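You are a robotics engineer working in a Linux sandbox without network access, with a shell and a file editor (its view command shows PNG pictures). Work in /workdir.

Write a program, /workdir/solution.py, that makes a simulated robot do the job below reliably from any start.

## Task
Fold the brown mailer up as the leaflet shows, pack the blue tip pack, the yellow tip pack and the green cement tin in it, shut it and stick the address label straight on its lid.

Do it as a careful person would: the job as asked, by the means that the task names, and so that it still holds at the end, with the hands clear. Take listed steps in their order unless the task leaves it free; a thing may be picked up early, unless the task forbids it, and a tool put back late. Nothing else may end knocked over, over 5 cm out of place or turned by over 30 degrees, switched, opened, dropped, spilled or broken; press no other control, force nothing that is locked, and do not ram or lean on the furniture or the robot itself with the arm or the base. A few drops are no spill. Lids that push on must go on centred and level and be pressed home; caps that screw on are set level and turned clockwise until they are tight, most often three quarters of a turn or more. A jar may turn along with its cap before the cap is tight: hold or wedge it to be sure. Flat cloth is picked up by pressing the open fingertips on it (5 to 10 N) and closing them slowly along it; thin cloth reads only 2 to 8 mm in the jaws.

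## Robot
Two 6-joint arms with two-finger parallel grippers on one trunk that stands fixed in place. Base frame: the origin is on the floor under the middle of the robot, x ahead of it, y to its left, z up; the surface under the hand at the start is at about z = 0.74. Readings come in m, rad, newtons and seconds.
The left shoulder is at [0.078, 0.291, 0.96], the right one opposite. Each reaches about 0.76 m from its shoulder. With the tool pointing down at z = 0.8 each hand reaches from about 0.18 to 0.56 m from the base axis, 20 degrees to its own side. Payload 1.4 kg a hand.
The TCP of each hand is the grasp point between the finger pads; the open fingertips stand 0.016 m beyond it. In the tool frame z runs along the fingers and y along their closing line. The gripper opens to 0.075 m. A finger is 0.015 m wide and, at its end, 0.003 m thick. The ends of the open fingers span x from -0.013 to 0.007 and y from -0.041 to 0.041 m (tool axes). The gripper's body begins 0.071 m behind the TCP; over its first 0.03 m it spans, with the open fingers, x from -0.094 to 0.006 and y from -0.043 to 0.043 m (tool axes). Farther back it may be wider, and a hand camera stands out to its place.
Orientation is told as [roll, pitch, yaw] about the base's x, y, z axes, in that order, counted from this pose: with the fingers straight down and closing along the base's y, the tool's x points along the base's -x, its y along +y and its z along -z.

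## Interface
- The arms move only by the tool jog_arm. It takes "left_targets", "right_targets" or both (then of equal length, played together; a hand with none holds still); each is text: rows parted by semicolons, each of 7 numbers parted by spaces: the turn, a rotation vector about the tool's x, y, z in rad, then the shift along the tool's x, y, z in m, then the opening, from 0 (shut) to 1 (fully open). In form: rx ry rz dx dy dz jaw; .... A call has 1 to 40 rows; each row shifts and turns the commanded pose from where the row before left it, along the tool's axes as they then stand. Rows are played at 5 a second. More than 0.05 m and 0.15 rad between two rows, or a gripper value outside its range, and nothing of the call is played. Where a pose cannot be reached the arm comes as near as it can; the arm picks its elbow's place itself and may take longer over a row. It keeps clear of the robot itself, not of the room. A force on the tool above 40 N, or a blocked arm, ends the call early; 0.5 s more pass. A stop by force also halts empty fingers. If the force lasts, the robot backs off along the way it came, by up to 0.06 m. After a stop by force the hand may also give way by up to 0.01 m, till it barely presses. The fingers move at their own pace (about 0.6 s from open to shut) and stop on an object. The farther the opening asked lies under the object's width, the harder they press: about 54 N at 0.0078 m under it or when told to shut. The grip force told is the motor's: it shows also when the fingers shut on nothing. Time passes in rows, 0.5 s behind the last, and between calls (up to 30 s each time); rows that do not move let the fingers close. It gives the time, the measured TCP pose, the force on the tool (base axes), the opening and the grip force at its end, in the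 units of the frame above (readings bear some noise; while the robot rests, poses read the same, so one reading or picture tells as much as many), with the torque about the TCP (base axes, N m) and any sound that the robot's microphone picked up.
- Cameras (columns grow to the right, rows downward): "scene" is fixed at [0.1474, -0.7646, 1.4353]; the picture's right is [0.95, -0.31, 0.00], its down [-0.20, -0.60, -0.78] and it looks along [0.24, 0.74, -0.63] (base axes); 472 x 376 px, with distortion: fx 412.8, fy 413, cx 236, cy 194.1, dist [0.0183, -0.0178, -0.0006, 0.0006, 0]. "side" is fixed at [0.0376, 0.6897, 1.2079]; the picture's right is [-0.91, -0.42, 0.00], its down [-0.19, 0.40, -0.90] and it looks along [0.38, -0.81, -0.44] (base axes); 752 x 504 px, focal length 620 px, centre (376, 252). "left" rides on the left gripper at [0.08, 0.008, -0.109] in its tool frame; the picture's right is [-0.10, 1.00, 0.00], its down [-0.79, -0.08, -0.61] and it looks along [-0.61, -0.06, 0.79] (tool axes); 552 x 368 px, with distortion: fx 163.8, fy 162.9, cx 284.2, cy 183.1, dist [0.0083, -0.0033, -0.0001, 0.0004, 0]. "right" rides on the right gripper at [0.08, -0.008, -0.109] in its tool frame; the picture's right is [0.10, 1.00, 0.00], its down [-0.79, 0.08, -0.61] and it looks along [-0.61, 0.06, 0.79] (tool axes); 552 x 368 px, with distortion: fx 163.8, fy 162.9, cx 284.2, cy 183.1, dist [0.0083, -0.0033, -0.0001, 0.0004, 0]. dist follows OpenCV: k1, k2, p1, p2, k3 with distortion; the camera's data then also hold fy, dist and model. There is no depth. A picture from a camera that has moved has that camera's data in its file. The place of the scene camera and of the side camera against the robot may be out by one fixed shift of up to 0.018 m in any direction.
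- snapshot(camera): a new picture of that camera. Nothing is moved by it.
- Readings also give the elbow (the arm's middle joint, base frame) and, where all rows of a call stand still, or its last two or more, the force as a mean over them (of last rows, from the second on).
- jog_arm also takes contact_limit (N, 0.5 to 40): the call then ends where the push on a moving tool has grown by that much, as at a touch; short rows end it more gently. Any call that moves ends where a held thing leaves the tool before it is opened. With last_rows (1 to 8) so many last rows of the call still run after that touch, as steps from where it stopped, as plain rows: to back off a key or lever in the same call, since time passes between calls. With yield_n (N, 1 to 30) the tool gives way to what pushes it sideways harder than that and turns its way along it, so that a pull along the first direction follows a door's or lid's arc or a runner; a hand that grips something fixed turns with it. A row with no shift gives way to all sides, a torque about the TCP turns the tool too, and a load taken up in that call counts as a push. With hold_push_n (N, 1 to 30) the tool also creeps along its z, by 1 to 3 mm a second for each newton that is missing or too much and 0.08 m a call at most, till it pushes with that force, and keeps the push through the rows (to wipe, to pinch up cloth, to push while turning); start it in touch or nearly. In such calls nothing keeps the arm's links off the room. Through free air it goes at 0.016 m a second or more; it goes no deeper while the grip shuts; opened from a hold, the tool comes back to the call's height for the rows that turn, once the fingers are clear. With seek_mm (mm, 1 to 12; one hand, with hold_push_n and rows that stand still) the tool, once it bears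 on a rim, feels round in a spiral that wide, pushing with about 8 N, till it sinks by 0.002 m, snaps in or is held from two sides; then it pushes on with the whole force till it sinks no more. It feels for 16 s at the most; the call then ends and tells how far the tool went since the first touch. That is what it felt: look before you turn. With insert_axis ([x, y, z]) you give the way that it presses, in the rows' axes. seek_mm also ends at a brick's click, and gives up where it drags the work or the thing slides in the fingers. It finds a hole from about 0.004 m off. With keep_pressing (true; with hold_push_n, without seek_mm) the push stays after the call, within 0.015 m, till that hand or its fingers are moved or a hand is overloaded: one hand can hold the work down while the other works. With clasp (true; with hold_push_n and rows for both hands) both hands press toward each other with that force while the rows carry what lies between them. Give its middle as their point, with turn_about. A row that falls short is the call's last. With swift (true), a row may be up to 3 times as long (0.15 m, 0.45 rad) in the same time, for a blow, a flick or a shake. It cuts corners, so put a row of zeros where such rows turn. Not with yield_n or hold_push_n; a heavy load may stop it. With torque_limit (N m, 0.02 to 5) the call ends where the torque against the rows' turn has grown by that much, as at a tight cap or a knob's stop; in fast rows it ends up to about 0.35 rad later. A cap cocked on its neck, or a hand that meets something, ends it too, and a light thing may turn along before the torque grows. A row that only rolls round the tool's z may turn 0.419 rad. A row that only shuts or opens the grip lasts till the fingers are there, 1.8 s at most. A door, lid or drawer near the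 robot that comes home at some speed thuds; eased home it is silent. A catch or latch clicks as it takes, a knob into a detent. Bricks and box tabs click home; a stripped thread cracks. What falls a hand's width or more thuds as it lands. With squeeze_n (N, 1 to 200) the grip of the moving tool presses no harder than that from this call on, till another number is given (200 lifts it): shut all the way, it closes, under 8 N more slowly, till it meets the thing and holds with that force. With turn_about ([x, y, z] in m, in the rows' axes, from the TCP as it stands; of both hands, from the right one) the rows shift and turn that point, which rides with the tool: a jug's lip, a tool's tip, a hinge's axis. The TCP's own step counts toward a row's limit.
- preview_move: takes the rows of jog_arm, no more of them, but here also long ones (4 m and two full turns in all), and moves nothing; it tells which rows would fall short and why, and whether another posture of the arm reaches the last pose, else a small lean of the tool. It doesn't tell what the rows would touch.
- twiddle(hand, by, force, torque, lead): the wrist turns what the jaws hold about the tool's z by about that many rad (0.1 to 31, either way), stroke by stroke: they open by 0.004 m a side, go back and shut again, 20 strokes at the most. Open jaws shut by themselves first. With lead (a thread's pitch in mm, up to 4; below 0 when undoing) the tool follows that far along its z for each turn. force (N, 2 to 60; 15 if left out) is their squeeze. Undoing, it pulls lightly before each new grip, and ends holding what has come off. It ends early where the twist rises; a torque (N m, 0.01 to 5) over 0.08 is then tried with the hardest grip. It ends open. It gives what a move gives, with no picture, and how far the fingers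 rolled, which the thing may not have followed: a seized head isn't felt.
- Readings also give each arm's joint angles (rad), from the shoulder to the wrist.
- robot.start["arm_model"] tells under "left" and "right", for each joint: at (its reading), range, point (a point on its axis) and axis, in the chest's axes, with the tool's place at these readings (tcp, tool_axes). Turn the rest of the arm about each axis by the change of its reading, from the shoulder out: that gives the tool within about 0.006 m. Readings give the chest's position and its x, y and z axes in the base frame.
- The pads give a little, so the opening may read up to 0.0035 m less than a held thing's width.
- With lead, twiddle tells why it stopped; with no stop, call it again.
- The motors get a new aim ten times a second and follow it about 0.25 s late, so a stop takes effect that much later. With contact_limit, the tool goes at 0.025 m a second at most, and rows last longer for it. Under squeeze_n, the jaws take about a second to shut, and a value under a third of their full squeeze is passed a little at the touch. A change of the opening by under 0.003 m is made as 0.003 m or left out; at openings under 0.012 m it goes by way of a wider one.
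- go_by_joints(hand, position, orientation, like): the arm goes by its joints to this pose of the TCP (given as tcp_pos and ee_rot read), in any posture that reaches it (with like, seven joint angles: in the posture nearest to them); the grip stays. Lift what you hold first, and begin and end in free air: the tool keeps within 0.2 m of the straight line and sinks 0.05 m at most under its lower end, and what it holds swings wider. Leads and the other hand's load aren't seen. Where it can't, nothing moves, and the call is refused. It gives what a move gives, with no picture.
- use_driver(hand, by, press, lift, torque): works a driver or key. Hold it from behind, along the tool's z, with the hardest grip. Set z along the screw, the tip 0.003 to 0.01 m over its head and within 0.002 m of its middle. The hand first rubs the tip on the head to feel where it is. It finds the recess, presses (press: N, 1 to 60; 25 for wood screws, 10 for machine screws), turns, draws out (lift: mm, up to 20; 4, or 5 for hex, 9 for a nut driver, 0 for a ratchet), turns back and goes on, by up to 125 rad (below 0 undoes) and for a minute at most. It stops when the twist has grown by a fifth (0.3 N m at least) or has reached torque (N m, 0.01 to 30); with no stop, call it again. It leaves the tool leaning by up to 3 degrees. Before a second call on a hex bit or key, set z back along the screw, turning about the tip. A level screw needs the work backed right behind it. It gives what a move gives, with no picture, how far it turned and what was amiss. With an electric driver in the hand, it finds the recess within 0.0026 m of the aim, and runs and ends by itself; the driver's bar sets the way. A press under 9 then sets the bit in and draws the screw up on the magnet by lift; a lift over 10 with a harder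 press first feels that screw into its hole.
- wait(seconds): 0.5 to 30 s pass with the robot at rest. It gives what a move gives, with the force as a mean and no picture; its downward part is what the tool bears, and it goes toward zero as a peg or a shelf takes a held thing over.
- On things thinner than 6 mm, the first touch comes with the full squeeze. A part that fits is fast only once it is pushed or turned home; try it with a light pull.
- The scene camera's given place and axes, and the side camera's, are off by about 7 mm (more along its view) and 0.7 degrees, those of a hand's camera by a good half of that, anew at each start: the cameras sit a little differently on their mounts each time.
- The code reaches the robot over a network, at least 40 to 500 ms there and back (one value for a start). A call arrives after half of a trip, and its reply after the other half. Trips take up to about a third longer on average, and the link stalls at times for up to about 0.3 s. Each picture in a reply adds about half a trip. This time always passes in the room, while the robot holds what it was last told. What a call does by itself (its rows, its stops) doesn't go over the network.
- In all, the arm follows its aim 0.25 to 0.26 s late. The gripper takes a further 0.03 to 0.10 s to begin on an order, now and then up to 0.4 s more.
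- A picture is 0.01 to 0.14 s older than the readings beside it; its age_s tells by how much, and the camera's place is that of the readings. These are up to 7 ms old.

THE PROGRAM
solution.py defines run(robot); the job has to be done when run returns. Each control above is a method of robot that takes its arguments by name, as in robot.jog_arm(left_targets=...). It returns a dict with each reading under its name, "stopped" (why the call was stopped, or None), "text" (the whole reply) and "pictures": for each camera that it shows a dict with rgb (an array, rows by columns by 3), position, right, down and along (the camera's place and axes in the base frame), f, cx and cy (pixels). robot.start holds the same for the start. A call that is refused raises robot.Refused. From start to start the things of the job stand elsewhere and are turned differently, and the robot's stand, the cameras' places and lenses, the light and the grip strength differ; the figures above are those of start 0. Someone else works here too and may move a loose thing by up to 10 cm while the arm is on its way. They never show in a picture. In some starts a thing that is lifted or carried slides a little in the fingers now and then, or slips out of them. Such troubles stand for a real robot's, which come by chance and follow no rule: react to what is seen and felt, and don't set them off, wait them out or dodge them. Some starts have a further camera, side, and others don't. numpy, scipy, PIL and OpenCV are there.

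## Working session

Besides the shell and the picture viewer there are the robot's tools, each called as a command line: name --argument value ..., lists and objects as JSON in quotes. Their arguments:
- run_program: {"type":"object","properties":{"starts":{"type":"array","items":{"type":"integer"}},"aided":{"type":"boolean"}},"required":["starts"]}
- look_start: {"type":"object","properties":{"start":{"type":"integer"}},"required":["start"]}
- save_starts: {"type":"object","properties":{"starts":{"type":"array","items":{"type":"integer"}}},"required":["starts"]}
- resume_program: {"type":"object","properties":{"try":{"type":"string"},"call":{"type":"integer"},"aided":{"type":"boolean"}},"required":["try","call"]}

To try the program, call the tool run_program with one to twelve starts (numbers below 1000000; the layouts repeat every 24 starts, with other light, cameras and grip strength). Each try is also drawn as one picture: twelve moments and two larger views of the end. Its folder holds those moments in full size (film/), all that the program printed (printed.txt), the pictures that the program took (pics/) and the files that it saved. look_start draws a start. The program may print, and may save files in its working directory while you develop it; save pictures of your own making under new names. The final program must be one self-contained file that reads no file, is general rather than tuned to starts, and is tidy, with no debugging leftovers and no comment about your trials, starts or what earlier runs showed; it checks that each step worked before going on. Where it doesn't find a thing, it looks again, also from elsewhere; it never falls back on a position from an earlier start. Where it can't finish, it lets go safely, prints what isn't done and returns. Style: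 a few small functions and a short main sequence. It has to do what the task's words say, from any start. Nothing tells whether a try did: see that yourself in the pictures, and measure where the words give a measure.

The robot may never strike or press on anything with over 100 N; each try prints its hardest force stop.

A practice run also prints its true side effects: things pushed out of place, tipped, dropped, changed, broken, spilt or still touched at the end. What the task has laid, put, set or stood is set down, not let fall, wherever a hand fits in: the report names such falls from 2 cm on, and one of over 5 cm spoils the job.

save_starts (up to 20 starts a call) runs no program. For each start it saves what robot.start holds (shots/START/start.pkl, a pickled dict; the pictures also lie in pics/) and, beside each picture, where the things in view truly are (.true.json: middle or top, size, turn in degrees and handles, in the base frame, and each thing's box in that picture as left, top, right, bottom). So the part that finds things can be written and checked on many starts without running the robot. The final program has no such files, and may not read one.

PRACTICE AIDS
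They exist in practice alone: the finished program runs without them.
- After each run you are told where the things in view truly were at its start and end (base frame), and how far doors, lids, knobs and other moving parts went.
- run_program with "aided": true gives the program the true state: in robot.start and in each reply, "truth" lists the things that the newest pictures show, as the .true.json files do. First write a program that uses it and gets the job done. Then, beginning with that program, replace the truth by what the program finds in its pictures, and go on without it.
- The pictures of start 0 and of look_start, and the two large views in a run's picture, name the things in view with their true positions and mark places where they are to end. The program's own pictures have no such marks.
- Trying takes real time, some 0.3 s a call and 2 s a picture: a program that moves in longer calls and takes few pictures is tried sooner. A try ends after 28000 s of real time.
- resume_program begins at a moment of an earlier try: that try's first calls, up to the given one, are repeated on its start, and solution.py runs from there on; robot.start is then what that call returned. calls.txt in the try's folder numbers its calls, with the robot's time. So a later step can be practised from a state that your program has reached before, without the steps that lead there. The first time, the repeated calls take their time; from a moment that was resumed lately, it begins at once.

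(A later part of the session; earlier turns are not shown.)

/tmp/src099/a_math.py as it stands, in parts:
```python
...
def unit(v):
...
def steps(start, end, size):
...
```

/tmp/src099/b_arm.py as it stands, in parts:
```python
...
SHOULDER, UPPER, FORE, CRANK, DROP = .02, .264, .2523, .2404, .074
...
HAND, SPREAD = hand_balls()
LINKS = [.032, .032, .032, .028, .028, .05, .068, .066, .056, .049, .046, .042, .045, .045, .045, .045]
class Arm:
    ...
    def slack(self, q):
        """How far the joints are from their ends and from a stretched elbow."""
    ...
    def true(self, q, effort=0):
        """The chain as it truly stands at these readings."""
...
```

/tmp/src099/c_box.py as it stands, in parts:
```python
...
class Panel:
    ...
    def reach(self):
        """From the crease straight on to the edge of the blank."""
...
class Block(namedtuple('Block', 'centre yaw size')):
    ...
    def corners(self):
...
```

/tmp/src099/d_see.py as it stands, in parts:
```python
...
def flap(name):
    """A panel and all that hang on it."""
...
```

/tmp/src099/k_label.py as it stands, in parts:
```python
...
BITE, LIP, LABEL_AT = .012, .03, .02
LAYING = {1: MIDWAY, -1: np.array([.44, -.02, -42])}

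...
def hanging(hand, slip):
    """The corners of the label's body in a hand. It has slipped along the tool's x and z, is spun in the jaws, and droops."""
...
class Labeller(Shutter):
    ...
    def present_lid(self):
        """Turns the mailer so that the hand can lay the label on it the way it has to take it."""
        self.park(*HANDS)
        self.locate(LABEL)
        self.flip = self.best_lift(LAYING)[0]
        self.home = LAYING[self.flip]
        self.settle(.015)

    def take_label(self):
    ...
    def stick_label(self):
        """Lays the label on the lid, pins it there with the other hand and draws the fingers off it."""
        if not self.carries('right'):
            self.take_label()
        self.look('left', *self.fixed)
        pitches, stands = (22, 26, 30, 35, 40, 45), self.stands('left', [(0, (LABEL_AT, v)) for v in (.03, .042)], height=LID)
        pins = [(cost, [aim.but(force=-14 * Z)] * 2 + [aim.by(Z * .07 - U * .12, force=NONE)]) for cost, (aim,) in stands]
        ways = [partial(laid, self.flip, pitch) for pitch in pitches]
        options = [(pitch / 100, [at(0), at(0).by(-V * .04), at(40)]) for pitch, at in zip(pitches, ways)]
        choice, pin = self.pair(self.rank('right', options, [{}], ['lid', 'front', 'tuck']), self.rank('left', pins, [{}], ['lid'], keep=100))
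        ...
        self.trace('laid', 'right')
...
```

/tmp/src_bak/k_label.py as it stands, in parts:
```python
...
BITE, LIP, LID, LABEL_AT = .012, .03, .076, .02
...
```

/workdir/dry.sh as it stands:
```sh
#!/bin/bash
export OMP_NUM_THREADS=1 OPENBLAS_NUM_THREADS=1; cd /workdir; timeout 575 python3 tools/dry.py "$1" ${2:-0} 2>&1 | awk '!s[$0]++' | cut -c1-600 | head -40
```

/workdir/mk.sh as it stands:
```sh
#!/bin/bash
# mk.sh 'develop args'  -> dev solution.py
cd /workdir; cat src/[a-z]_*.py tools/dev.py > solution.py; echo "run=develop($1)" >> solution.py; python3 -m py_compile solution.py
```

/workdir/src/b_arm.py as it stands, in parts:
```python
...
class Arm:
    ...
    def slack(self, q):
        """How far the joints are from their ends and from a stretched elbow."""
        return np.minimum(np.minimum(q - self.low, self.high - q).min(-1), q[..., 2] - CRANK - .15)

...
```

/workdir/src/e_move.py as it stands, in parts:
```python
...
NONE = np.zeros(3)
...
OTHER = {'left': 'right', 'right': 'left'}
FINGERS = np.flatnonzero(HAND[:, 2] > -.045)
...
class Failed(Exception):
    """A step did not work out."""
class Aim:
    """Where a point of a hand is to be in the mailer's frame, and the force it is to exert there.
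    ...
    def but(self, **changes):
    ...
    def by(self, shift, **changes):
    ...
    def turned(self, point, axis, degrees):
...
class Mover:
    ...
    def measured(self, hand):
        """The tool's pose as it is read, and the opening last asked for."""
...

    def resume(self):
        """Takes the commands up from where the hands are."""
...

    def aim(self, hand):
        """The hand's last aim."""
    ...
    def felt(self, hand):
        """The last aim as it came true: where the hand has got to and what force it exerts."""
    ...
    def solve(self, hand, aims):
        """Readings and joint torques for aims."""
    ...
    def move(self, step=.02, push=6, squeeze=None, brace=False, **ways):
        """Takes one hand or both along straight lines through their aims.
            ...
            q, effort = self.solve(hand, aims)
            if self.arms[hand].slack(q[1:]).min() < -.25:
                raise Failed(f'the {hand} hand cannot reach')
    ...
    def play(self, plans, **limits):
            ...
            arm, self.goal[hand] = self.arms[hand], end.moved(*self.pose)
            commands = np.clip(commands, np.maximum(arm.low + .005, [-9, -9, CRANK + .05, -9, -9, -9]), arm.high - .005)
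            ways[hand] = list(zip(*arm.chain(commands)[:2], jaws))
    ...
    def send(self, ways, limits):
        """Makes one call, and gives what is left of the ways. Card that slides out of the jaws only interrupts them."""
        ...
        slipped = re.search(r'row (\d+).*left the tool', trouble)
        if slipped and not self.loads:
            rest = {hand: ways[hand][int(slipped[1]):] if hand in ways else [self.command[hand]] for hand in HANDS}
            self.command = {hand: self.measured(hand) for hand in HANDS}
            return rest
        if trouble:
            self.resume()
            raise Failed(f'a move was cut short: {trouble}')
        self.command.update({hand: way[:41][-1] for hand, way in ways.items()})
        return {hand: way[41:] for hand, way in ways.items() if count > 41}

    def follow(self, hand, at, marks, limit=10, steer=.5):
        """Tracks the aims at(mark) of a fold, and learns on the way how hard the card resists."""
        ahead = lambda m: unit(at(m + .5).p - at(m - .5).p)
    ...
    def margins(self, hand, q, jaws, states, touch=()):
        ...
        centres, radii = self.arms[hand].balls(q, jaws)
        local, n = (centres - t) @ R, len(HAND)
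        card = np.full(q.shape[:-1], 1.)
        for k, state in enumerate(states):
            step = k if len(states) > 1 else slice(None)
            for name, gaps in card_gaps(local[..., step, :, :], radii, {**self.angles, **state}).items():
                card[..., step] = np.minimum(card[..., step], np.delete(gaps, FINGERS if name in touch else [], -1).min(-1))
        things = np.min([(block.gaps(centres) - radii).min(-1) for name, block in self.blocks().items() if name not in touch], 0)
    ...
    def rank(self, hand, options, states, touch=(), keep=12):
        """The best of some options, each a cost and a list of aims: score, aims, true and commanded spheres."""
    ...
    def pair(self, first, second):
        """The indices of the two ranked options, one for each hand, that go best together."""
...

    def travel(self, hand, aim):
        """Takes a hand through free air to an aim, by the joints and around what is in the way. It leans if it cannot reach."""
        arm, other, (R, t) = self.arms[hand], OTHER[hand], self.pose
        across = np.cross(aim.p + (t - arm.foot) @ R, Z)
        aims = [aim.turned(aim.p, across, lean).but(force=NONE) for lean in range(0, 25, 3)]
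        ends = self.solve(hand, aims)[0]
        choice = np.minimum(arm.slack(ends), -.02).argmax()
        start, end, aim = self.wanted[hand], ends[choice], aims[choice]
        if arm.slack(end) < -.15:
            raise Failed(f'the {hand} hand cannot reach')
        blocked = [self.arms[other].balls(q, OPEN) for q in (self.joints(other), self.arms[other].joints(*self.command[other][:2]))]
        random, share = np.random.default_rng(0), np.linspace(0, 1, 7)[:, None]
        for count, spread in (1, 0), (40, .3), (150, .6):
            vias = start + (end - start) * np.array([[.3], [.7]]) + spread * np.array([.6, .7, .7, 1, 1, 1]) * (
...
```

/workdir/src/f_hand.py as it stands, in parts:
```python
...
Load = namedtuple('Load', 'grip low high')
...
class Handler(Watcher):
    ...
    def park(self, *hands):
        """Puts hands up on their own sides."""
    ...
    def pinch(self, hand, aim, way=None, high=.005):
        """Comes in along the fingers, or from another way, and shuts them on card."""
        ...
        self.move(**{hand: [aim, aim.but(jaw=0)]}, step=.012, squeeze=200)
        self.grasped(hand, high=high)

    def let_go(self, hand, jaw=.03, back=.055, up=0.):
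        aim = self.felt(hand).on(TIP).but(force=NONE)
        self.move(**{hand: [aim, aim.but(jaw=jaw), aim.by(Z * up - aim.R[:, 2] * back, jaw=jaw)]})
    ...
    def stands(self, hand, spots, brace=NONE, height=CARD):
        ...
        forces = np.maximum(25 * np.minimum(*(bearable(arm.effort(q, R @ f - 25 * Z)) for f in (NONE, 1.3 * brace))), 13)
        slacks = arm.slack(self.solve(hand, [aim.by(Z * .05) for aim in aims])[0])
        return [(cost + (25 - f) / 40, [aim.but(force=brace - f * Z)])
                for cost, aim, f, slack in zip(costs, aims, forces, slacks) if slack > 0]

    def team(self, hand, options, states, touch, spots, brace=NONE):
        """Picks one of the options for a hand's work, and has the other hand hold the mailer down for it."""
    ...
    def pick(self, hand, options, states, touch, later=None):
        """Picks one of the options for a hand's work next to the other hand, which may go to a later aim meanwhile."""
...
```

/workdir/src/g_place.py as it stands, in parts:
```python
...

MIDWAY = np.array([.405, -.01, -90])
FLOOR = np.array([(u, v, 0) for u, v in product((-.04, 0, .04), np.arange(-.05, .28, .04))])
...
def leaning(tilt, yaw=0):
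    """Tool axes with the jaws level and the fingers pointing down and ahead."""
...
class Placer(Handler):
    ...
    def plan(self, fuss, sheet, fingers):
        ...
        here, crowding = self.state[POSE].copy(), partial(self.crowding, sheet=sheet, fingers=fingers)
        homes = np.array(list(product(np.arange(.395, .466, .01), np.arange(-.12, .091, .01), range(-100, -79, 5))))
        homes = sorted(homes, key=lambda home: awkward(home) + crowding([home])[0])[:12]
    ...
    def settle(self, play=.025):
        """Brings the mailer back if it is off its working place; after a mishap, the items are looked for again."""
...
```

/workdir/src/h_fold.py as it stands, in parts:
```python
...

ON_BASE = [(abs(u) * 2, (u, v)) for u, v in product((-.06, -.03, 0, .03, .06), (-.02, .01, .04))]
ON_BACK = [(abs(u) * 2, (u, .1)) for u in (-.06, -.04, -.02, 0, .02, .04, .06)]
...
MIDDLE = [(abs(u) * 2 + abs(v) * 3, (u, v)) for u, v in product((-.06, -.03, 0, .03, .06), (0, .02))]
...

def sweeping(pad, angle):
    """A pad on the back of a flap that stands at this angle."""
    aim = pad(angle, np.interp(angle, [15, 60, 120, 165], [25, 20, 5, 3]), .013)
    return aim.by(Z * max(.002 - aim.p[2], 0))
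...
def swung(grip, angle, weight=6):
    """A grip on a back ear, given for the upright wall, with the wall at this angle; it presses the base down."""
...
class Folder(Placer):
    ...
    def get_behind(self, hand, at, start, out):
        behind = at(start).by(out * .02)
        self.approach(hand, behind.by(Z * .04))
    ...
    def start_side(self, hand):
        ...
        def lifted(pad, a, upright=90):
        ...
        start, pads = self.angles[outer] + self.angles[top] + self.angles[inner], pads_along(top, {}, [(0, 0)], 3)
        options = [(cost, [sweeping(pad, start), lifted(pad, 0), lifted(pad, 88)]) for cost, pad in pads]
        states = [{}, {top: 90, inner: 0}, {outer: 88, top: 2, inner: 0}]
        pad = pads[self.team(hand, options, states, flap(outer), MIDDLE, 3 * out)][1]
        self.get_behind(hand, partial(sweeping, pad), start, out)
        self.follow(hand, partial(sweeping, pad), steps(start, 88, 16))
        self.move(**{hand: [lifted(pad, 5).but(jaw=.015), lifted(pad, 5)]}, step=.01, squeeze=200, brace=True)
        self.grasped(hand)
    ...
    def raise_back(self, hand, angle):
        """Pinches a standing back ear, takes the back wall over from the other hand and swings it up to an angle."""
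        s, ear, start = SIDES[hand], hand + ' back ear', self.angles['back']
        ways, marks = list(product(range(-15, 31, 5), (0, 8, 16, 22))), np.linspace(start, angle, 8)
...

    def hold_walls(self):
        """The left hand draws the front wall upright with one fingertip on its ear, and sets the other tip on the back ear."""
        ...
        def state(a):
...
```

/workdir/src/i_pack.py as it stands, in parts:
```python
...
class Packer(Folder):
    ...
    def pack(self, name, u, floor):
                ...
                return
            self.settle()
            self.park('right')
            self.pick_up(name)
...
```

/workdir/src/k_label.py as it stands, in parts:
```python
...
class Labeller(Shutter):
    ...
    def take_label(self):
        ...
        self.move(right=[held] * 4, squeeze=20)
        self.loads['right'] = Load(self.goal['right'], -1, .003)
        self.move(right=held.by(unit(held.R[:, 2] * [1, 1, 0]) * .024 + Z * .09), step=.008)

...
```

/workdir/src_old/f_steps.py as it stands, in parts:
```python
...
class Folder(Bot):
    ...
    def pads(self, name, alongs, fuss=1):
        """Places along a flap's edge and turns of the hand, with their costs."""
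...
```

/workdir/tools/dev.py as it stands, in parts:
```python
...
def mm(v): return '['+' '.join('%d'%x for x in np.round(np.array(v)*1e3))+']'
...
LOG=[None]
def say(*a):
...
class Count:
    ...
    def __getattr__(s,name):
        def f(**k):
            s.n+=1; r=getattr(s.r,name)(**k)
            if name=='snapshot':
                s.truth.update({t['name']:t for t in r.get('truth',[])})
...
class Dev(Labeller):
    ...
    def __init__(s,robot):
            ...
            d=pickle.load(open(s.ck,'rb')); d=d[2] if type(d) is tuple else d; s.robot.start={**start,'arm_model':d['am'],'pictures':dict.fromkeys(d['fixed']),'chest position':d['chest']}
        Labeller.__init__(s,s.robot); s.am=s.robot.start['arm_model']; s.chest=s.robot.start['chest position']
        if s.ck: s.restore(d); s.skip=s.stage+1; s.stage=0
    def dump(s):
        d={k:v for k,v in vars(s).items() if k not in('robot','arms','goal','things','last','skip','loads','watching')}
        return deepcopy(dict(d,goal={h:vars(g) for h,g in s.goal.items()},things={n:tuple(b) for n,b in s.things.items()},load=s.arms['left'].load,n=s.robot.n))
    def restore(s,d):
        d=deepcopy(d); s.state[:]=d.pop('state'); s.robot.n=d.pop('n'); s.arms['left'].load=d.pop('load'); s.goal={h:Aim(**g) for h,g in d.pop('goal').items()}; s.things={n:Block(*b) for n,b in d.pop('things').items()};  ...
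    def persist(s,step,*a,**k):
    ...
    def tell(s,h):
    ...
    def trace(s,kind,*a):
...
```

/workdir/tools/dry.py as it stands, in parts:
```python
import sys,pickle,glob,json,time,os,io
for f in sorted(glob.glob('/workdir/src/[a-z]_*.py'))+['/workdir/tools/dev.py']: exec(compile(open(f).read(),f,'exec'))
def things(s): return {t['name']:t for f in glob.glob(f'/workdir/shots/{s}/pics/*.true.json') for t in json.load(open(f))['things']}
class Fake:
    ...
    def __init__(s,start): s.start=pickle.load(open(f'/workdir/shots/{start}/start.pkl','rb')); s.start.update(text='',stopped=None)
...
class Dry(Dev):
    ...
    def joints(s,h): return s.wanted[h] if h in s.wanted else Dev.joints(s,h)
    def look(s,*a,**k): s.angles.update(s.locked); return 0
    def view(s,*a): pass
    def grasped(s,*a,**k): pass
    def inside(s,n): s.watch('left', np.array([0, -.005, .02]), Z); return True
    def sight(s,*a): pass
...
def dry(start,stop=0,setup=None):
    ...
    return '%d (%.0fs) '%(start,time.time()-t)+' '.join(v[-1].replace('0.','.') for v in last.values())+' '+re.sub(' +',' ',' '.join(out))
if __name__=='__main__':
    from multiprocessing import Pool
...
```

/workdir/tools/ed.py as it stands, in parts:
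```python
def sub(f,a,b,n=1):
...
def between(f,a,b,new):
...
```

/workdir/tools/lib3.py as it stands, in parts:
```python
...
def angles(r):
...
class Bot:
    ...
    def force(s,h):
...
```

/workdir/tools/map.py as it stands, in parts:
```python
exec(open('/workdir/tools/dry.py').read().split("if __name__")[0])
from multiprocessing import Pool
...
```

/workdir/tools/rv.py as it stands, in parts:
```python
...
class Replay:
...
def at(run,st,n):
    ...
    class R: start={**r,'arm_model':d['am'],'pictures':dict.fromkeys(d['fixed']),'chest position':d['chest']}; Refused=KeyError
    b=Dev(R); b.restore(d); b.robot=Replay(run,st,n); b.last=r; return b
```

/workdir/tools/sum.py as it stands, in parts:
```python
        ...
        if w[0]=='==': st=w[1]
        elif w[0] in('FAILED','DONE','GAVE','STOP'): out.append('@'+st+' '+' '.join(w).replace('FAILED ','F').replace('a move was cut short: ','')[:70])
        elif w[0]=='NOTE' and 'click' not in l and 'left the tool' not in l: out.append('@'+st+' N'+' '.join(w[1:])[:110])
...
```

```bash
cd /workdir; cat > /tmp/a.py <<'E'
exec(open('/workdir/tools/rv.py').read())
import glob
for f in sorted(glob.glob('/workdir/runs/101_start25/views/6[1-7]*.pkl')):
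    n=int(f[-7:-4]); b=at('101','25',n)
    if n in(613,618,621,627,632,635,641,645,648,654,658,662,670,672): print(n,*[(b.tell(h),deg(log(b.felt(h).R@b.aim(h).R.T)).round(),b.joints(h).round(2)) for h in ['right']],b.tell('left'))
E
python3 /tmp/a.py; grep -rh "NOTE" runs/*/log.txt runs/0[3-8]*/printed.txt | grep -v "click\|stopped in" | cut -c1-260 | sort | uniq | head; grep -rh -i "reach\|would meet" runs/0[2-8]*/printed.txt | cut -c1-300 | head -5
```

```text
618 ('r [295 -95 230] d[3 0 0] F[-1 1 -2] w14.1', array([-2., -1., -0.]), array([ 0.  , -0.23,  1.99,  1.06,  1.55, -0.01])) l [-86 -4 119] d[-14 -4 -2] F[4 1 -2] w30.1
621 ('r [77 -5 117] d[5 -5 -4] F[-1 1 0] w30.1', array([-2., -1., -0.]), array([ 0.61,  0.5 ,  1.59,  0.83,  1.43, -0.49])) l [-86 -5 75] d[-14 -5 -1] F[4 1 -10] w30.1
627 ('r [72 -5 117] d[2 -5 -9] F[0 1 2] w30.1', array([-2., -1.,  0.]), array([ 0.56,  0.7 ,  1.27,  1.02,  1.36, -0.97])) l [-94 -5 117] d[-12 0 -6] F[3 0 0] w30.1
632 ('r [222 -217 231] d[-1 1 1] F[0 2 -2] w30.1', array([-2., -0.,  1.]), array([ 0.02, -0.23,  1.98,  1.06,  1.55, -0.01])) l [-82 23 118] d[-10 -2 -3] F[2 0 0] w30.1
635 ('r [75 -6 115] d[3 -6 -6] F[0 1 0] w30.1', array([-2., -0., -0.]), array([ 0.43,  0.58,  1.48,  0.82,  1.1 , -1.09])) l [-86 23 75] d[-14 -2 -1] F[3 0 -8] w30.1
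641 ('r [82 -7 116] d[2 -8 -9] F[0 1 1] w30.1', array([-2.,  0.,  0.]), array([ 0.39,  1.01,  0.74,  1.4 ,  1.06, -1.66])) l [-89 19 117] d[-10 4 -7] F[1 -1 1] w30.1
645 ('r [81 -8 117] d[3 -7 -8] F[0 1 1] w30.1', array([-2., -0.,  0.]), array([ 0.39,  1.  ,  0.74,  1.4 ,  1.06, -1.66])) l [-84 2 116] d[-12 2 -5] F[2 -1 0] w30.1
648 ('r [77 0 114] d[5 0 -7] F[0 1 1] w30.1', array([-1., -1., -0.]), array([ 0.41,  1.03,  0.69,  1.4 ,  1.06, -1.67])) l [-86 3 75] d[-14 3 -1] F[3 -1 -9] w30.1
654 ('r [124 89 115] d[42 83 -10] F[-6 -20 10] w30.1', array([18., -9.,  0.]), array([ 0.4 ,  1.22,  0.36,  1.28,  1.06, -1.84])) l [-85 -5 117] d[-10 6 -8] F[1 -1 1] w30.1
658 ('r [108 62 91] d[32 72 -33] F[-5 -22 17] w30.1', array([15., -7.,  0.]), array([ 0.4 ,  1.2 ,  0.48,  1.25,  1.06, -1.84])) l [-85 5 113] d[-13 5 -8] F[1 -1 1] w30.1
662 ('r [92 43 113] d[20 43 -8] F[-3 -11 7] w30.1', array([10., -5.,  0.]), array([ 0.41,  1.09,  0.6 ,  1.25,  1.05, -1.67])) l [-86 5 74] d[-14 5 -2] F[2 -1 -9] w30.1
670 ('r [74 -23 106] d[23 50 -19] F[-3 -15 13] w30.1', array([12., -6.,  0.]), array([ 0.39,  0.61,  1.5 ,  0.81,  1.05, -1.7 ])) l [-87 -9 114] d[-11 7 -10] F[1 -1 2] w30.1
672 ('r [74 -23 106] d[23 50 -19] F[-3 -15 13] w30.1', array([12., -6.,  0.]), array([ 0.39,  0.61,  1.5 ,  0.81,  1.05, -1.7 ])) l [-87 -9 114] d[-11 7 -10] F[1 -1 2] w30.1
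  NOTE 352 right hand out of reach, approached as far as the arm can: row 9 (row 9: the arm would meet the robot's body; short by 0.011 m and 0.035 rad)
  NOTE 354 right hand out of reach, approached as far as the arm can: row 4 (row 4: the arm would meet the robot's body; short by 0.019 m and 0.0 rad)
  NOTE 357 right hand out of reach, approached as far as the arm can: row 6 (row 6: joint 4 at its end (1 is at the shoulder); short by 0.014 m and 0.017 rad)
  NOTE 375 left hand out of reach, approached as far as the arm can: row 7 (row 7: the arm would meet the robot's body; short by 0.033 m and 0.07 rad)
  NOTE 376 left hand out of reach, approached as far as the arm can: row 5 (row 5: the arm would meet the other arm; short by 0.016 m and 0.0 rad)
NOTE 12 right hand out of reach, approached as far as the arm can: row 5 (row 5: the arm would meet the other arm; short by 0.004 m and 0.035 rad)
NOTE 281 right hand out of reach, approached as far as the arm can: row 3 (row 3: the arm would meet the other arm; short by 0.004 m and 0.0 rad)
NOTE 3 right hand out of reach, approached as far as the arm can: row 13 (row 13: the arm would meet the other arm; short by 0.012 m and 0.087 rad)
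NOTE 3 right hand out of reach, approached as far as the arm can: row 8 (row 8: the arm would meet the robot's body; short by 0.013 m and 0.07 rad)
NOTE right hand out of reach, approached as far as the arm can: row 2 (row 2: the arm would meet the other arm; short by 0.015 m and 0.052 rad)
left hand would fall short: row 28, 29, 30, 31, 32, 33, 34, 35, 36, 37, 38, 39, 40 (row 28: the arm would meet the other arm; short by 0.005 m and 0.017 rad; no clear posture reaches the last pose from here; it does with the tool turned by [-0.122, -0.227, 0.035] rad about the base axes)
NOTE left hand out of reach, approached as far as the arm can: row 3 (row 3: the arm would meet the other arm; short by 0.016 m and 0.0 rad)
NOTE right hand out of reach, approached as far as the arm can: row 4 (row 4: the arm would meet the other arm; short by 0.013 m and 0.087 rad)
NOTE right hand out of reach, approached as far as the arm can: row 2 (row 2: the arm would meet the other arm; short by 0.003 m and 0.017 rad)
NOTE right hand out of reach, approached as far as the arm can: row 2 (row 2: the arm would meet the other arm; short by 0.015 m and 0.052 rad)
```

```bash
cd /workdir; cat > /tmp/a.py <<'E'
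exec(open('/workdir/tools/rv.py').read())
import glob
for n in (645,648,654,658,662,670,675,679,684,696,702,707):
    b=at('101','25',n); p,R,_=b.measured('right'); pc,Rc,_=b.command['right']; D=R@Rc.T
    print(n,'dp',mm(p-pc),'dR',deg(log(D)).round(1),'cmd q',b.arms['right'].joints(pc,Rc).round(2),'wanted',b.wanted['right'].round(2),'q',b.joints('right').round(2))
b=at('101','25',654); print(b.last['text'][-300:])
E
python3 /tmp/a.py; sed -n 648,656p runs/101_start25/calls.txt
```

```text
645 dp [-2 -5 -7] dR [-1.6  1.  -0.1] cmd q [ 0.39  0.99  0.74  1.38  1.04 -1.65] wanted [ 0.4   0.99  0.74  1.38  1.04 -1.65] q [ 0.39  1.    0.74  1.4   1.06 -1.66]
648 dp [4 -3 -7] dR [-1.   0.2 -0.5] cmd q [ 0.41  1.    0.74  1.38  1.04 -1.67] wanted [ 0.41  1.    0.74  1.38  1.04 -1.67] q [ 0.41  1.03  0.69  1.4   1.06 -1.67]
654 dp [45 18 9] dR [  4.4 -11.1  -0. ] cmd q [ 0.4   1.25  0.29  1.53  1.06 -1.85] wanted [ 0.4   1.25  0.23  1.71  1.06 -1.84] q [ 0.4   1.22  0.36  1.28  1.06 -1.84]
658 dp [32 16 -15] dR [ 3.2 -7.3 -0. ] cmd q [ 0.4   1.25  0.29  1.53  1.06 -1.85] wanted [ 0.4   1.25  0.23  1.71  1.06 -1.84] q [ 0.4   1.2   0.48  1.25  1.06 -1.84]
662 dp [38 16 -5] dR [ 3.7 -9.5  0.1] cmd q [ 0.41  1.12  0.5   1.5   1.04 -1.67] wanted [ 0.41  1.12  0.5   1.5   1.04 -1.67] q [ 0.41  1.09  0.6   1.25  1.05 -1.67]
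670 dp [43 20 -17] dR [  4.6 -11.2   0.1] cmd q [ 0.38  0.59  1.42  1.12  1.05 -1.71] wanted [ 0.38  0.6   1.43  1.11  1.05 -1.7 ] q [ 0.39  0.61  1.5   0.81  1.05 -1.7 ]
675 dp [27 14 -58] dR [  5.  -11.    0.5] cmd q [-0.   -0.27  2.01  1.03  1.54 -0.01] wanted [-0.   -0.27  2.01  1.03  1.54 -0.01] q [-0.   -0.32  2.34  0.57  1.46  0.02]
679 dp [71 57 -20] dR [ 16.7 -21.1   3.3] cmd q [-1.06  0.33  2.02  0.64  0.94  0.13] wanted [-1.06  0.33  2.02  0.64  0.94  0.13] q [-0.94  0.52  2.16  0.16  0.5   0.38]
684 dp [11 3 -23] dR [-3.1  3.  -1.8] cmd q [-0.   -0.27  2.01  1.03  1.54 -0.01] wanted [-0.   -0.27  2.01  1.03  1.54 -0.01] q [ 0.05 -0.17  2.03  0.98  1.61  0.05]
696 dp [-2 -4 -8] dR [-3.7  3.  -1.2] cmd q [-1.06  0.32  2.04  0.63  0.94  0.14] wanted [-1.06  0.32  2.04  0.63  0.94  0.14] q [-1.04  0.3   2.07  0.57  1.02  0.18]
702 dp [2 -1 -15] dR [-3.   2.9 -1.5] cmd q [-0.96  0.23  1.88  0.82  0.95  0.24] wanted [-0.97  0.24  1.88  0.81  0.95  0.24] q [-0.93  0.22  1.92  0.74  1.03  0.29]
707 dp [15 -5 -42] dR [-3.6  2.6 -2.3] cmd q [ 0.41  0.04  2.58 -0.58  1.3   1.43] wanted [ 0.41  0.04  2.58 -0.58  1.3   1.43] q [ 0.4   0.2   2.55 -0.63  1.35  1.41]
taken
648 1068.0 s snapshot
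649 1070.6 s jog_arm
650 1072.2 s jog_arm
651 1073.4 s jog_arm
652 1075.4 s jog_arm
653 1077.5 s jog_arm
654 1077.8 s snapshot
655 1078.6 s snapshot
656 1079.0 s snapshot
```

```bash
cd /workdir
cat > /tmp/e.py <<'E'
from ed import *
sub('src/b_arm.py',"q[..., 2] - CRANK - .15)","q[..., 2] - CRANK - .33)")
f='src/e_move.py'
between(f,"    def resume(self):","    def aim(self, hand):",'''    def anchor(self, hand):
        """Tells a hand to be where it is. Rows are relative, and after a stop it is not known just where they start from."""
        with suppress(self.robot.Refused):
            self.robot.go_by_joints(hand=hand, position=self.last[hand + '_tcp_pos'], orientation=self.last[hand + '_ee_rot'],
                                    like=self.last[hand + '_joint angles'])
        self.command[hand], self.wanted[hand] = self.measured(hand), self.joints(hand)

    def resume(self, *hands):
        """Takes the aims up from where the hands are."""
        for hand in hands:
            self.anchor(hand)
            self.goal[hand] = Aim(*self.arms[hand].true(self.joints(hand))[:2], self.command[hand][2], point=NONE)

    def astray(self, hand):
        """Whether a free hand is not where it is told to be."""
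        return abs(self.joints(hand) - self.arms[hand].joints(*self.command[hand][:2])).max() > .022

''')
sub(f,"slack(q[1:]).min() < -.25","slack(q[1:]).min() < -.3")
sub(f,"np.maximum(arm.low + .005, [-9, -9, CRANK + .05, -9, -9, -9]), arm.high - .005)","np.maximum(arm.low + .02, [-9, -9, CRANK + .24, -9, -9, -9]), arm.high - .02)")
between(f,"        if slipped and not self.loads:","            raise Failed(f'a move was cut","""        if slipped and not self.loads:
            told, wanted = self.command, dict(self.wanted)
            self.command = {hand: self.measured(hand) for hand in HANDS}
            for hand in set(HANDS) - set(ways):
                self.send({hand: [told[hand]]}, limits)
            for hand in ways:
                self.anchor(hand)
            self.wanted = wanted
            return {hand: way[int(slipped[1]):] for hand, way in ways.items()}
        if trouble:
            self.resume(*HANDS)
""")
sub(f,'''    def travel(self, hand, aim):
        """Takes a hand through free air to an aim, by the joints and around what is in the way. It leans if it cannot reach."""
''','''    def travel(self, hand, aim):
        """Takes a hand through free air to an aim, and sees that it gets there."""
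        for _ in range(2):
            if self.astray(hand):
                self.trace('astray', hand)
                self.resume(hand)
            self.route(hand, aim)
            if not self.astray(hand):
                break

    def route(self, hand, aim):
        """Goes to an aim by the joints and around what is in the way. The hand leans if it cannot reach."""
''')
sub(f,"if arm.slack(end) < -.15:","if arm.slack(end) < -.2:")
sub(f,"""        local, n = (centres - t) @ R, len(HAND)
""","""        local, n = (centres - t) @ R, len(HAND)
        working = np.r_[FINGERS, n + len(LINKS):len(radii)]
""")
sub(f,"FINGERS if name in touch else []","working if name in touch else []")
sub('src/e_watch.py',"        self.resume()","        self.resume(*HANDS)")
f='src/f_hand.py'
sub(f,"""        self.grasped(hand, high=high)
""","""        self.grasped(hand, high=high)
        if norm(self.felt(hand).p - aim.p) > .016:
            raise Failed(f'the {hand} hand has run into the card')
""")
sub(f,"""self.solve(hand, [aim.by(Z * .05) for aim in aims])[0])""","""self.solve(hand, [aim.by(unit(Z - aim.R[:, 2]) * .05) for aim in aims])[0])""")
sub(f,"if slack > 0]","if slack > -.02]")
f='src/h_fold.py'
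between(f,"        s, ear, start = SIDES[hand], hand + ' back ear', self.angles['back']","    def hold_walls",'''        def at(tilt, splay, a):
            grip = Aim([s * .095, .034, .036], leaning(90 - start + tilt))
            return swung(grip.turned([s * .095, .0563, 0], s * Z, np.interp(a - start, [0, 25], [ajar, splay])), a)
        s, ear, start = SIDES[hand], hand + ' back ear', self.angles['back']
        ajar, ways, marks = 90 - self.angles[ear], list(product(range(-15, 31, 5), (0, 8, 16, 22))), np.linspace(start, angle, 8)
        options = [((tilt + 2 * splay) / 200, [at(tilt, splay, a) for a in marks]) for tilt, splay in ways]
        way = ways[self.pick(hand, options, [{'back': a} for a in marks], [ear, 'back'])]
        self.pinch(hand, at(*way, start))
        if self.goal[OTHER[hand]].force.any():
            self.let_go(OTHER[hand], back=.04, up=.03)
        self.move(**{hand: [at(*way, a) for a in steps(start, angle, 4)]})
        self.trace('swung', hand)
        self.angles.update({'back': angle, ear: 90 - way[1] * .8})

''')
sub(f,'''def sweeping(pad, angle):
    """A pad on the back of a flap that stands at this angle."""
    aim = pad(angle, np.interp(angle, [15, 60, 120, 165], [25, 20, 5, 3]), .013)''','''def sweeping(pad, angle, lean=25):
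    """A pad on the back of a flap that stands at this angle."""
    aim = pad(angle, np.interp(angle, [15, 60, 120, 165], [lean, 20, 5, 3]), .013)''')
sub(f,"""        options = [(cost, [sweeping(pad, start), lifted(pad, 0), lifted(pad, 88)]) for cost, pad in pads]
        states = [{}, {top: 90, inner: 0}, {outer: 88, top: 2, inner: 0}]
        pad = pads[self.team(hand, options, states, flap(outer), MIDDLE, 3 * out)][1]
        self.get_behind(hand, partial(sweeping, pad), start, out)
        self.follow(hand, partial(sweeping, pad), steps(start, 88, 16))
""","""        ways = [(cost + (25 - lean) / 60, pad, partial(sweeping, pad, lean=lean)) for (cost, pad), lean in product(pads, (25, 17, 10))]
        options = [(cost, [at(start).by(out * BEHIND), lifted(pad, 0), lifted(pad, 88)]) for cost, pad, at in ways]
        states = [{}, {top: 90, inner: 0}, {outer: 88, top: 2, inner: 0}]
        pad, at = ways[self.team(hand, options, states, flap(outer), MIDDLE, 3 * out)][1:]
        self.get_behind(hand, at, start, out)
        self.follow(hand, at, steps(start, 88, 16))
""")
sub(f,"behind = at(start).by(out * .02)","behind = at(start).by(out * BEHIND)")
sub(f,"ON_BASE = ","BEHIND = .017\nON_BASE = ")
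sub('src/g_place.py',"np.arange(-.12, .091, .01)","np.arange(-.12, .111, .01)")
f='src/k_label.py'
sub(f,"""        self.loads['right'] = Load(self.goal['right'], -1, .003)
""","""        corners = (hanging(held, [0, 0, 0, 14]) - held.tcp) @ held.R
        self.arms['right'].load = np.c_[np.linspace(*np.linspace(corners[:2], corners[2:], 4).swapaxes(0, 1), 4).reshape(-1, 3), np.full(16, .004)]
        self.loads['right'] = Load(self.goal['right'], -1, .003)
""")
f='tools/dev.py'
sub(f,"        Labeller.__init__(s,s.robot);","        s.asleep=bool(s.ck); Labeller.__init__(s,s.robot); s.asleep=False;")
sub(f,"    def dump(s):","""    def anchor(s,h):
        if not s.asleep: return Labeller.anchor(s,h)
        s.command[h],s.wanted[h]=s.measured(h),s.joints(h)
    def dump(s):""")
sub(f,"'loads','watching')","'loads','watching','asleep')")
sub(f,"load=s.arms['left'].load,n=s.robot.n))","load=s.arms['left'].load,n=s.robot.n,rload=s.arms['right'].load,held={h:(vars(l.grip),*l[1:]) for h,l in s.loads.items()}))")
sub(f,"s.arms['left'].load=d.pop('load');","s.arms['left'].load=d.pop('load'); s.arms['right'].load=d.pop('rload',np.zeros((0,4))); s.loads={h:Load(Aim(**l[0]),*l[1:]) for h,l in d.pop('held',{}).items()};")
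sub(f,"            s.n+=1; r=getattr(s.r,name)(**k)\n","""            s.n+=1
            try: r=getattr(s.r,name)(**k)
            except s.Refused as e: say('  REFUSED',s.n,name,str(e)[:150]); raise
            if name=='go_by_joints': say('  anchor',s.n,k['hand'],mm(np.array(r[k['hand']+'_tcp_pos'])-k['position']),round(r['t']-s.bot.last['t'],1))
""")
sub('tools/dry.py',"    def view(s,*a): pass","    def view(s,*a): pass\n    def astray(s,h): return False\n    def anchor(s,h): s.command[h],s.wanted[h]=s.measured(h),s.joints(h)")
sub('tools/sum.py',"w[0] in('FAILED','DONE','GAVE','STOP')","w[0] in('FAILED','DONE','GAVE','STOP','REFUSED','astray')")
E
PYTHONPATH=tools python3 /tmp/e.py; cat tools/ed.py; cat > /tmp/a.py <<'E'
import pickle,glob,numpy as np
exec(open('/workdir/tools/rv.py').read())
for st in ('24','27','36'):
  r=[]
  for f in sorted(glob.glob(f'/workdir/runs/101_start{st}/views/*.pkl'))[::2]:
    b=at('101',st,int(f[-7:-4]))
    for h in HANDS:
        if not b.goal[h].force.any() and b.goal[h].jaw>0: r.append(abs(b.joints(h)-b.arms[h].joints(*b.command[h][:2])))
  print(st,len(r),(np.percentile(r,[50,90,99],axis=0)*1e3).round().tolist())
E
python3 /tmp/a.py
```

```text
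def sub(f,a,b,n=1):
    f='/workdir/'+f; s=open(f).read(); assert a in s,(f,a); open(f,'w').write(s.replace(a,b) if n==0 else s.replace(a,b,n))
def between(f,a,b,new):
    f='/workdir/'+f; s=open(f).read(); i=s.index(a); j=s.index(b,i) if b else len(s); open(f,'w').write(s[:i]+new+s[j:])Traceback (most recent call last):
  File "/tmp/a.py", line 6, in <module>
    b=at('101',st,int(f[-7:-4]))
  File "<string>", line 16, in at
  File "/workdir/tools/dev.py", line 39, in __init__
    s.asleep=bool(s.ck); Labeller.__init__(s,s.robot); s.asleep=False; s.am=s.robot.start['arm_model']; s.chest=s.robot.start['chest position']
                         ~~~~~~~~~~~~~~~~~^^^^^^^^^^^
  File "/workdir/src/e_watch.py", line 30, in __init__
    self.resume(*HANDS)
    ~~~~~~~~~~~^^^^^^^^
  File "/workdir/src/e_move.py", line 110, in resume
    self.anchor(hand)
    ~~~~~~~~~~~^^^^^^
  File "/workdir/tools/dev.py", line 42, in anchor
    if not s.asleep: return Labeller.anchor(s,h)
                            ~~~~~~~~~~~~~~~^^^^^
  File "/workdir/src/e_move.py", line 103, in anchor
    self.robot.go_by_joints(hand=hand, position=self.last[hand + '_tcp_pos'], orientation=self.last[hand + '_ee_rot'],
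    ~~~~~~~~~~~~~~~~~~~~~~~^^^^^^^^^^^^^^^^^^^^^^^^^^^^^^^^^^^^^^^^^^^^^^^^^^^^^^^^^^^^^^^^^^^^^^^^^^^^^^^^^^^^^^^^^^^
                            like=self.last[hand + '_joint angles'])
                            ^^^^^^^^^^^^^^^^^^^^^^^^^^^^^^^^^^^^^^^
  File "/workdir/tools/dev.py", line 20, in f
    try: r=getattr(s.r,name)(**k)
           ~~~~~~~^^^^^^^^^^
AttributeError: type object 'R' has no attribute 'go_by_joints'
```

```bash
cd /workdir; ./dry.sh 'range(24)'
```

```text
0 (46s) .395,-.010,-90 .395,-.010,-90 @3 shift ytp [379 224] [274 239] @20 g0 @20 travel r 0.1 q [189 -3] [16 -3] [16 237] @21 travel r 0.9 g [65 239] [34 98] [183 155] @21DONE
1 (45s) .395,-.070,-90 .395,-.010,-90 @3 shift btp [465 61] [510 196] @11 shift gct [582 113] [657 128] @15 shift ytp [243 206] [390 210] @16 shift gct [657 128] [390 210] @16 travel l 0.1 q [23 285] [23 -8] [46 -8] @19 FAILED 342 the right hand cannot reach
2 (46s) .395,-.020,-90 .395,-.010,-90 @3 shift btp [382 242] [277 242] @3 shift gct [645 51] [660 111] @15 shift btp [277 242] [390 200] @15 travel l 0.1 q [0 52] [0 39] [22 39] @16 shift gct [660 111] [390 200] @16 travel l 0.1 q [23 270] [23 -12] [49 -12] @20 g0 @21 travel r 0.9 g [65 279] [34 194] [183 217] @21DONE
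3 (41s) .405,-.090,-90 .405,-.060,-90 @16 shift ytp [520 126] [390 190] @19 FAILED 335 the right hand cannot reach
4 (42s) .405,.010,-90 .405,-.010,-90 @12 q0 @20 g0 @20 travel r 0.1 q [173 -2] [16 -2] [16 239] @21 travel r 0.9 g [65 238] [34 94] [183 154] @21DONE
5 (47s) .395,-.010,-90 .395,-.010,-90 @3 shift ytp [422 225] [272 240] @16 shift btp [289 188] [390 210] @19 FAILED 348 the right hand cannot reach
6 (44s) .435,-.010,-90 .405,-.010,-90 @12 q0.01 @15 shift ytp [643 233] [390 210] @16 shift gct [710 117] [390 210] @20 g0 @21 travel r 0.9 g [65 255] [34 213] [183 218] @21DONE
7 (43s) .445,-.010,-90 .405,-.010,-90 @12 q0.01 @16 shift btp [739 276] [390 210] @19 FAILED 331 the right hand cannot reach
8 (44s) .405,-.010,-90 .405,-.010,-90 @3 shift btp [388 217] [538 232] @12 q0.01 @14 shift btp [538 232] [360 240] @16 shift gct [684 136] [390 210] @20 g0 @21 travel r 0.9 g [65 285] [34 178] [183 198] @21DONE
9 (42s) .455,-.120,-90 .405,-.040,-90 @20 s-1 g4 @21DONE
10 (39s) .395,-.030,-90 .395,-.010,-90 @8 o-3 g13 @20 g0 @21 travel r 0.9 g [65 221] [34 179] [183 183] @21DONE
11 (41s) .425,-.020,-90 .405,-.010,-90 @12 q0.01 @20 g0 @21 travel r 0.9 g [65 284] [34 217] [183 243] @21DONE
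12 (42s) .425,-.090,-90 .405,-.010,-90 @12 q0.01 @20 g0 @21 travel r 0.9 g [65 298] [34 254] [183 264] @21DONE
13 (46s) .395,-.020,-90 .395,-.010,-90 @16 shift ytp [682 186] [390 200] @16 travel l 0.1 q [23 283] [23 -18] [101 -18] @20 g0 @21 travel r 0.9 g [65 286] [34 225] [183 247] @21DONE
14 (46s) .395,.030,-90 .395,.030,-90 @16 shift gct [760 339] [390 220] @18 O1 @20 g0 @21 travel r 0.9 g [65 180] [34 120] [183 145] @21DONE
15 (43s) .395,.010,-80 .405,-.010,-90 @12 q0.01 @19 FAILED 332 the right hand cannot reach
16 (48s) .395,.110,-90 .395,.060,-90 @3 shift ytp [534 247] [549 307] @20 g0 @20 travel r 0.1 q [120 -1] [16 -1] [16 128] @21 travel r 0.9 g [65 198] [34 68] [183 159] @21DONE
17 (44s) .425,-.000,-90 .405,-.010,-90 @12 q0.01 @16 shift ytp [746 346] [390 210] @20 g0 @21 travel r 0.9 g [65 255] [34 199] [183 218] @21DONE
18 (39s) .425,.070,-85 .405,-.000,-90 @3 shift ytp [604 212] [694 242] @16 shift ytp [694 242] [390 220] @20 s-1 g4 @21DONE
19 (39s) .395,-.040,-90 .395,-.030,-90 @14 travel l 0.1 q [165 278] [-2 39] [-2 39] @16 shift ytp [639 159] [390 220] @20 g0 @21 travel r 0.9 g [65 336] [34 226] [183 236] @21DONE
20 (34s) .395,-.000,-90 .395,-.010,-90 @16 shift btp [292 292] [390 220] @16 travel l 0.2 c [-2 52] [-3 39] [22 39] @20 g0 @21 travel r 0.9 g [65 240] [34 198] [183 202] @21DONE
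21 (37s) .395,-.030,-85 .395,-.010,-90 @19 FAILED 329 the right hand cannot reach
22 (36s) .395,-.030,-90 .395,-.030,-90 @3 shift ytp [461 235] [506 235] @12 q0.02 @16 shift btp [281 234] [390 220] @20 g0 @21 travel r 0.9 g [65 263] [34 169] [183 204] @21DONE
23 (33s) .445,-.030,-90 .405,-.010,-90 @12 q0.01 @19 FAILED 336 the right hand cannot reach
```

```bash
cd /workdir; cat > /tmp/e.py <<'E'
from ed import *
sub('tools/rv.py',"    b=Dev(R); b.restore(d)","    R.go_by_joints=lambda **k:{**r,'t':0}; Dev.anchor=lambda s,h:(s.command.update({h:s.measured(h)}),s.wanted.update({h:s.joints(h)})); b=Dev(R); b.restore(d)")
f='src/f_hand.py'
sub(f,"""self.solve(hand, [aim.by(unit(Z - aim.R[:, 2]) * .05) for aim in aims])[0])""","""self.solve(hand, [aim.by(Z * .05) for aim in aims])[0])""")
sub(f,"if slack > -.02]","if slack > -.05]")
sub('src/g_place.py',"MIDWAY = np.array([.405, -.01, -90])","MIDWAY = np.array([.395, -.01, -90])")
E
PYTHONPATH=tools python3 /tmp/e.py; python3 /tmp/a.py; cat > /tmp/b.py <<'E'
import sys; sys.argv=['x']
exec(open('/workdir/tools/dry.py').read().split("if __name__")[0])
import traceback
Dry.back_off=lambda s:(traceback.print_exc(),(_ for _ in ()).throw(Done))
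L=dry(7); print(L[L.index('== 19'):]); L=dry(11); print(L[L.index('== 12'):L.index('== 13')],L[L.index('== 19'):])
E
python3 /tmp/b.py 2>&1 | cut -c1-170 | grep -v "\^\|~~"
```

```text
24 142 [[2.0, 5.0, 5.0, 5.0, 4.0, 4.0], [6.0, 12.0, 13.0, 14.0, 8.0, 9.0], [8.0, 21.0, 48.0, 36.0, 10.0, 10.0]]
27 98 [[3.0, 6.0, 8.0, 7.0, 3.0, 3.0], [5.0, 11.0, 15.0, 13.0, 9.0, 8.0], [6.0, 16.0, 26.0, 19.0, 11.0, 10.0]]
36 96 [[3.0, 5.0, 9.0, 6.0, 5.0, 5.0], [10.0, 10.0, 17.0, 11.0, 9.0, 10.0], [12.0, 16.0, 21.0, 15.0, 10.0, 17.0]]
== 19 present_lid call 314 t 0.0
  pair 19 19 0.65 [80 288 221 23] 0.65 [80 288 221 23] [99]
  lift -1 60
  pair 56 62 0.91 [101 155 10 270] 0.43 [101 175 5 151] [28]
  pair 57 59 1.13 [101 99 11 300] 0.33 [101 228 3 143] [28]
== 20 stick_label call 331 t 0.0
  pair 7 7 0.65 [80 288 167 23] 0.65 [80 288 167 23] [99]
  lift -1 60
  pair 4 9 0.55 [5 79 15 195] 0.70 [94 168 9 183] [30]
  travel r 0.1 q [223 -1] [12 -1] [12 233]
  pair 59 0 0.53 [222 186 120 259] 0.82 [89 128 12 233] [40]
  laid 342 r [20 -42 87] d[0 0 0] F[0 0 0] w74.9 
== 21 press_label call 347 t 0.0
DONE

== 12 close_right call 185 t 0.0
  pair 14 0 0.18 [49 119 3 97] 0.46 [239 123 137 242] [312]
  swung 189 l [-101 20 41] d[0 0 0] F[0 0 -6] w75.0 
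  pair 16 0 0.63 [42 83 7 151] 0.79 [51 119 -6 106] [98]
  swung 193 r [95 20 37] d[0 0 0] F[0 0 -6] w75.0 
  pair 0 0 0.82 [89 154 1 136] 0.73 [35 69 -12 187] [17]
  on 195 l [-101 -29 71] d[0 0 0] F[0 0 -4] w75.0 
  both 196 l [-101 21 70] d[0 0 0] F[0 0 -12] w75.0 
  pair 2 0 0.53 [41 48 3 124] 0.82 [88 167 -2 136] [20]
  steady 199 l [-101 21 70] d[0 0 0] F[0 0 -12] w75.0 
  follow 250 r [75 -14 33] d[0 0 0] F[0 0 0] w75.0 
  press 214 r [88 -41 77] d[0 0 0] F[0 0 -36] w75.0 
  press 216 r [88 -41 77] d[0 0 0] F[0 0 -36] w75.0 
 == 19 present_lid call 311 t 0.0
  pair 0 0 0.24 [55 120 139 80] 0.24 [55 120 139 80] [99]
  lift 1 25
== 20 stick_label call 312 t 0.0
  pair 0 0 0.24 [55 120 139 80] 0.24 [55 120 139 80] [99]
  lift 1 25
  pair 3 14 0.65 [9 15 10 244] 0.05 [84 223 3 131] [11]
  pair 28 0 0.26 [225 208 123 204] 0.72 [93 85 16 245] [33]
  laid 321 r [20 -43 85] d[0 0 0] F[0 0 0] w75.0 
== 21 press_label call 326 t 0.0
DONE
```

```bash
cd /workdir; sed -i 's/max() > .022/max() > .025/' src/e_move.py; cat > /tmp/b.py <<'E'
import sys; sys.argv=['x']
exec(open('/workdir/tools/dry.py').read().split("if __name__")[0])
B=[]
dry(11,18,B.append); b=B[0]; LOG[0]=io.StringIO(); b.park(*HANDS); LOG[0]=sys.stdout
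def test(flip,home,spots,F=14):
    b.state[POSE]=home; b.flip=flip; print(flip,home,end='')
    pitches, stands = (22, 26, 30, 35, 40, 45), b.stands('left', spots, height=LID)
    pins = [(cost, [aim.but(force=-F * Z)] * 2 + [aim.by(Z * .07 - U * .12, force=NONE)]) for cost, (aim,) in stands]
    ways = [partial(laid, b.flip, pitch) for pitch in pitches]
    options = [(pitch / 100, [at(0), at(0).by(-V * .04), at(40)]) for pitch, at in zip(pitches, ways)]
    try: b.pair(b.rank('right', options, [{}], ['lid', 'front', 'tuck']), b.rank('left', pins, [{}], ['lid'], keep=100))
    except Failed as e: print(e)
S=[(0,(u,v)) for u in (.02,.005) for v in (.03,.045)]
for home in product((.395,.41),(-.01,.03,.06),(-100,-90,-80)): test(1,home,S)
for home in product((.41,.44),(-.02,.02),(-60,-50,-42)): test(-1,home,S)
E
python3 /tmp/b.py 2>&1 | cut -c1-170
```

```text
1 (0.395, -0.01, -100)  pair 1 2 0.43 [81 8 44 288] 0.15 [94 190 7 145] [39]
1 (0.395, -0.01, -90)  pair 2 2 0.56 [89 6 42 284] 0.22 [94 194 7 163] [30]
1 (0.395, -0.01, -80)  pair 3 4 0.60 [95 15 37 280] 0.10 [94 195 7 203] [33]
1 (0.395, 0.03, -100)  pair 1 2 0.43 [81 8 44 291] 0.21 [94 193 7 147] [37]
1 (0.395, 0.03, -90)  pair 3 2 0.64 [95 15 37 287] 0.27 [94 197 7 164] [32]
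1 (0.395, 0.03, -80)  pair 3 75 0.73 [95 15 37 284] 0.11 [94 190 7 208] [31]
1 (0.395, 0.06, -100)  pair 1 75 0.43 [81 8 44 293] 0.24 [95 199 7 147] [40]
1 (0.395, 0.06, -90)  pair 3 3 0.63 [95 15 37 289] 0.29 [94 199 7 166] [36]
1 (0.395, 0.06, -80)  pair 3 77 0.72 [95 15 37 286] 0.12 [94 188 8 210] [31]
1 (0.41, -0.01, -100)  pair 1 52 0.44 [81 10 44 287] 0.16 [84 229 7 155] [36]
1 (0.41, -0.01, -90)  pair 1 41 0.52 [81 10 44 284] 0.10 [94 226 8 185] [35]
1 (0.41, -0.01, -80)  pair 1 43 0.54 [77 10 44 273] 0.10 [94 206 7 192] [28]
1 (0.41, 0.03, -100)  pair 1 68 0.44 [81 10 44 290] 0.17 [94 213 6 131] [37]
1 (0.41, 0.03, -90)  pair 1 2 0.50 [81 10 44 288] 0.23 [94 213 7 150] [37]
1 (0.41, 0.03, -80)  pair 1 2 0.62 [79 10 44 285] 0.29 [94 196 8 154] [30]
1 (0.41, 0.06, -100)  pair 1 73 0.43 [81 10 44 292] 0.20 [94 215 7 134] [40]
1 (0.41, 0.06, -90)  pair 1 2 0.49 [81 10 44 290] 0.26 [94 215 7 152] [41]
1 (0.41, 0.06, -80)  pair 1 2 0.61 [80 10 44 287] 0.31 [94 198 8 156] [34]
-1 (0.41, -0.02, -60)  pair 3 63 0.18 [95 33 27 192] 0.71 [95 161 8 189] [41]
-1 (0.41, -0.02, -50)  pair 1 75 0.18 [68 22 30 169] 0.77 [95 142 8 192] [52]
-1 (0.41, -0.02, -42)  pair 1 83 0.28 [70 35 30 148] 0.82 [95 130 9 194] [55]
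-1 (0.41, 0.02, -60)  pair 1 94 0.18 [68 13 30 222] 0.69 [95 161 8 193] [38]
-1 (0.41, 0.02, -50)  pair 1 96 0.22 [68 22 30 199] 0.74 [95 143 8 195] [48]
-1 (0.41, 0.02, -42)  pair 1 98 0.32 [69 35 30 175] 0.79 [95 129 9 198] [54]
-1 (0.44, -0.02, -60)  pair 1 41 0.18 [68 41 30 173] 0.69 [94 191 7 162] [40]
-1 (0.44, -0.02, -50)  pair 1 41 0.29 [68 52 30 150] 0.75 [95 171 8 164] [49]
-1 (0.44, -0.02, -42)  pair 0 46 0.28 [55 62 28 125] 0.80 [95 157 9 167] [56]
-1 (0.44, 0.02, -60)  pair 1 63 0.26 [68 41 30 206] 0.68 [95 191 7 165] [36]
-1 (0.44, 0.02, -50)  pair 1 73 0.32 [68 52 30 180] 0.74 [95 171 8 167] [46]
-1 (0.44, 0.02, -42)  pair 0 81 0.26 [54 62 28 155] 0.78 [95 157 9 170] [54]
```

```bash
cd /workdir; cat > /tmp/e.py <<'E'
from ed import *
f='src/k_label.py'
sub(f,"LAYING = {1: MIDWAY, -1: np.array([.44, -.02, -42])}","LAYING = {1: np.array([.41, 0, -92]), -1: np.array([.425, 0, -48])}")
sub(f,"        self.settle(.015)\n","        self.settle()\n")
sub(f,"        pitches, stands = (22, 26, 30, 35, 40, 45), self.stands('left', [(0, (LABEL_AT, v)) for v in (.03, .042)], height=LID)",
"""        spots = [(aside * 4, (LABEL_AT - aside, v)) for aside, v in product((0, .015), (.032, .044))]
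        pitches, stands = (22, 26, 30, 35, 40, 45), self.stands('left', spots, height=LID)""")
E
PYTHONPATH=tools python3 /tmp/e.py; grep "^== 1[12]" runs/101_start31/log.txt; ./mk.sh "source='101',stage=11,tries=2,peek=1,fine=(12,20)"
```

```text
== 11 lay_out 8 call 298 t 460.9
== 12 close_right call 307 t 479.9
```

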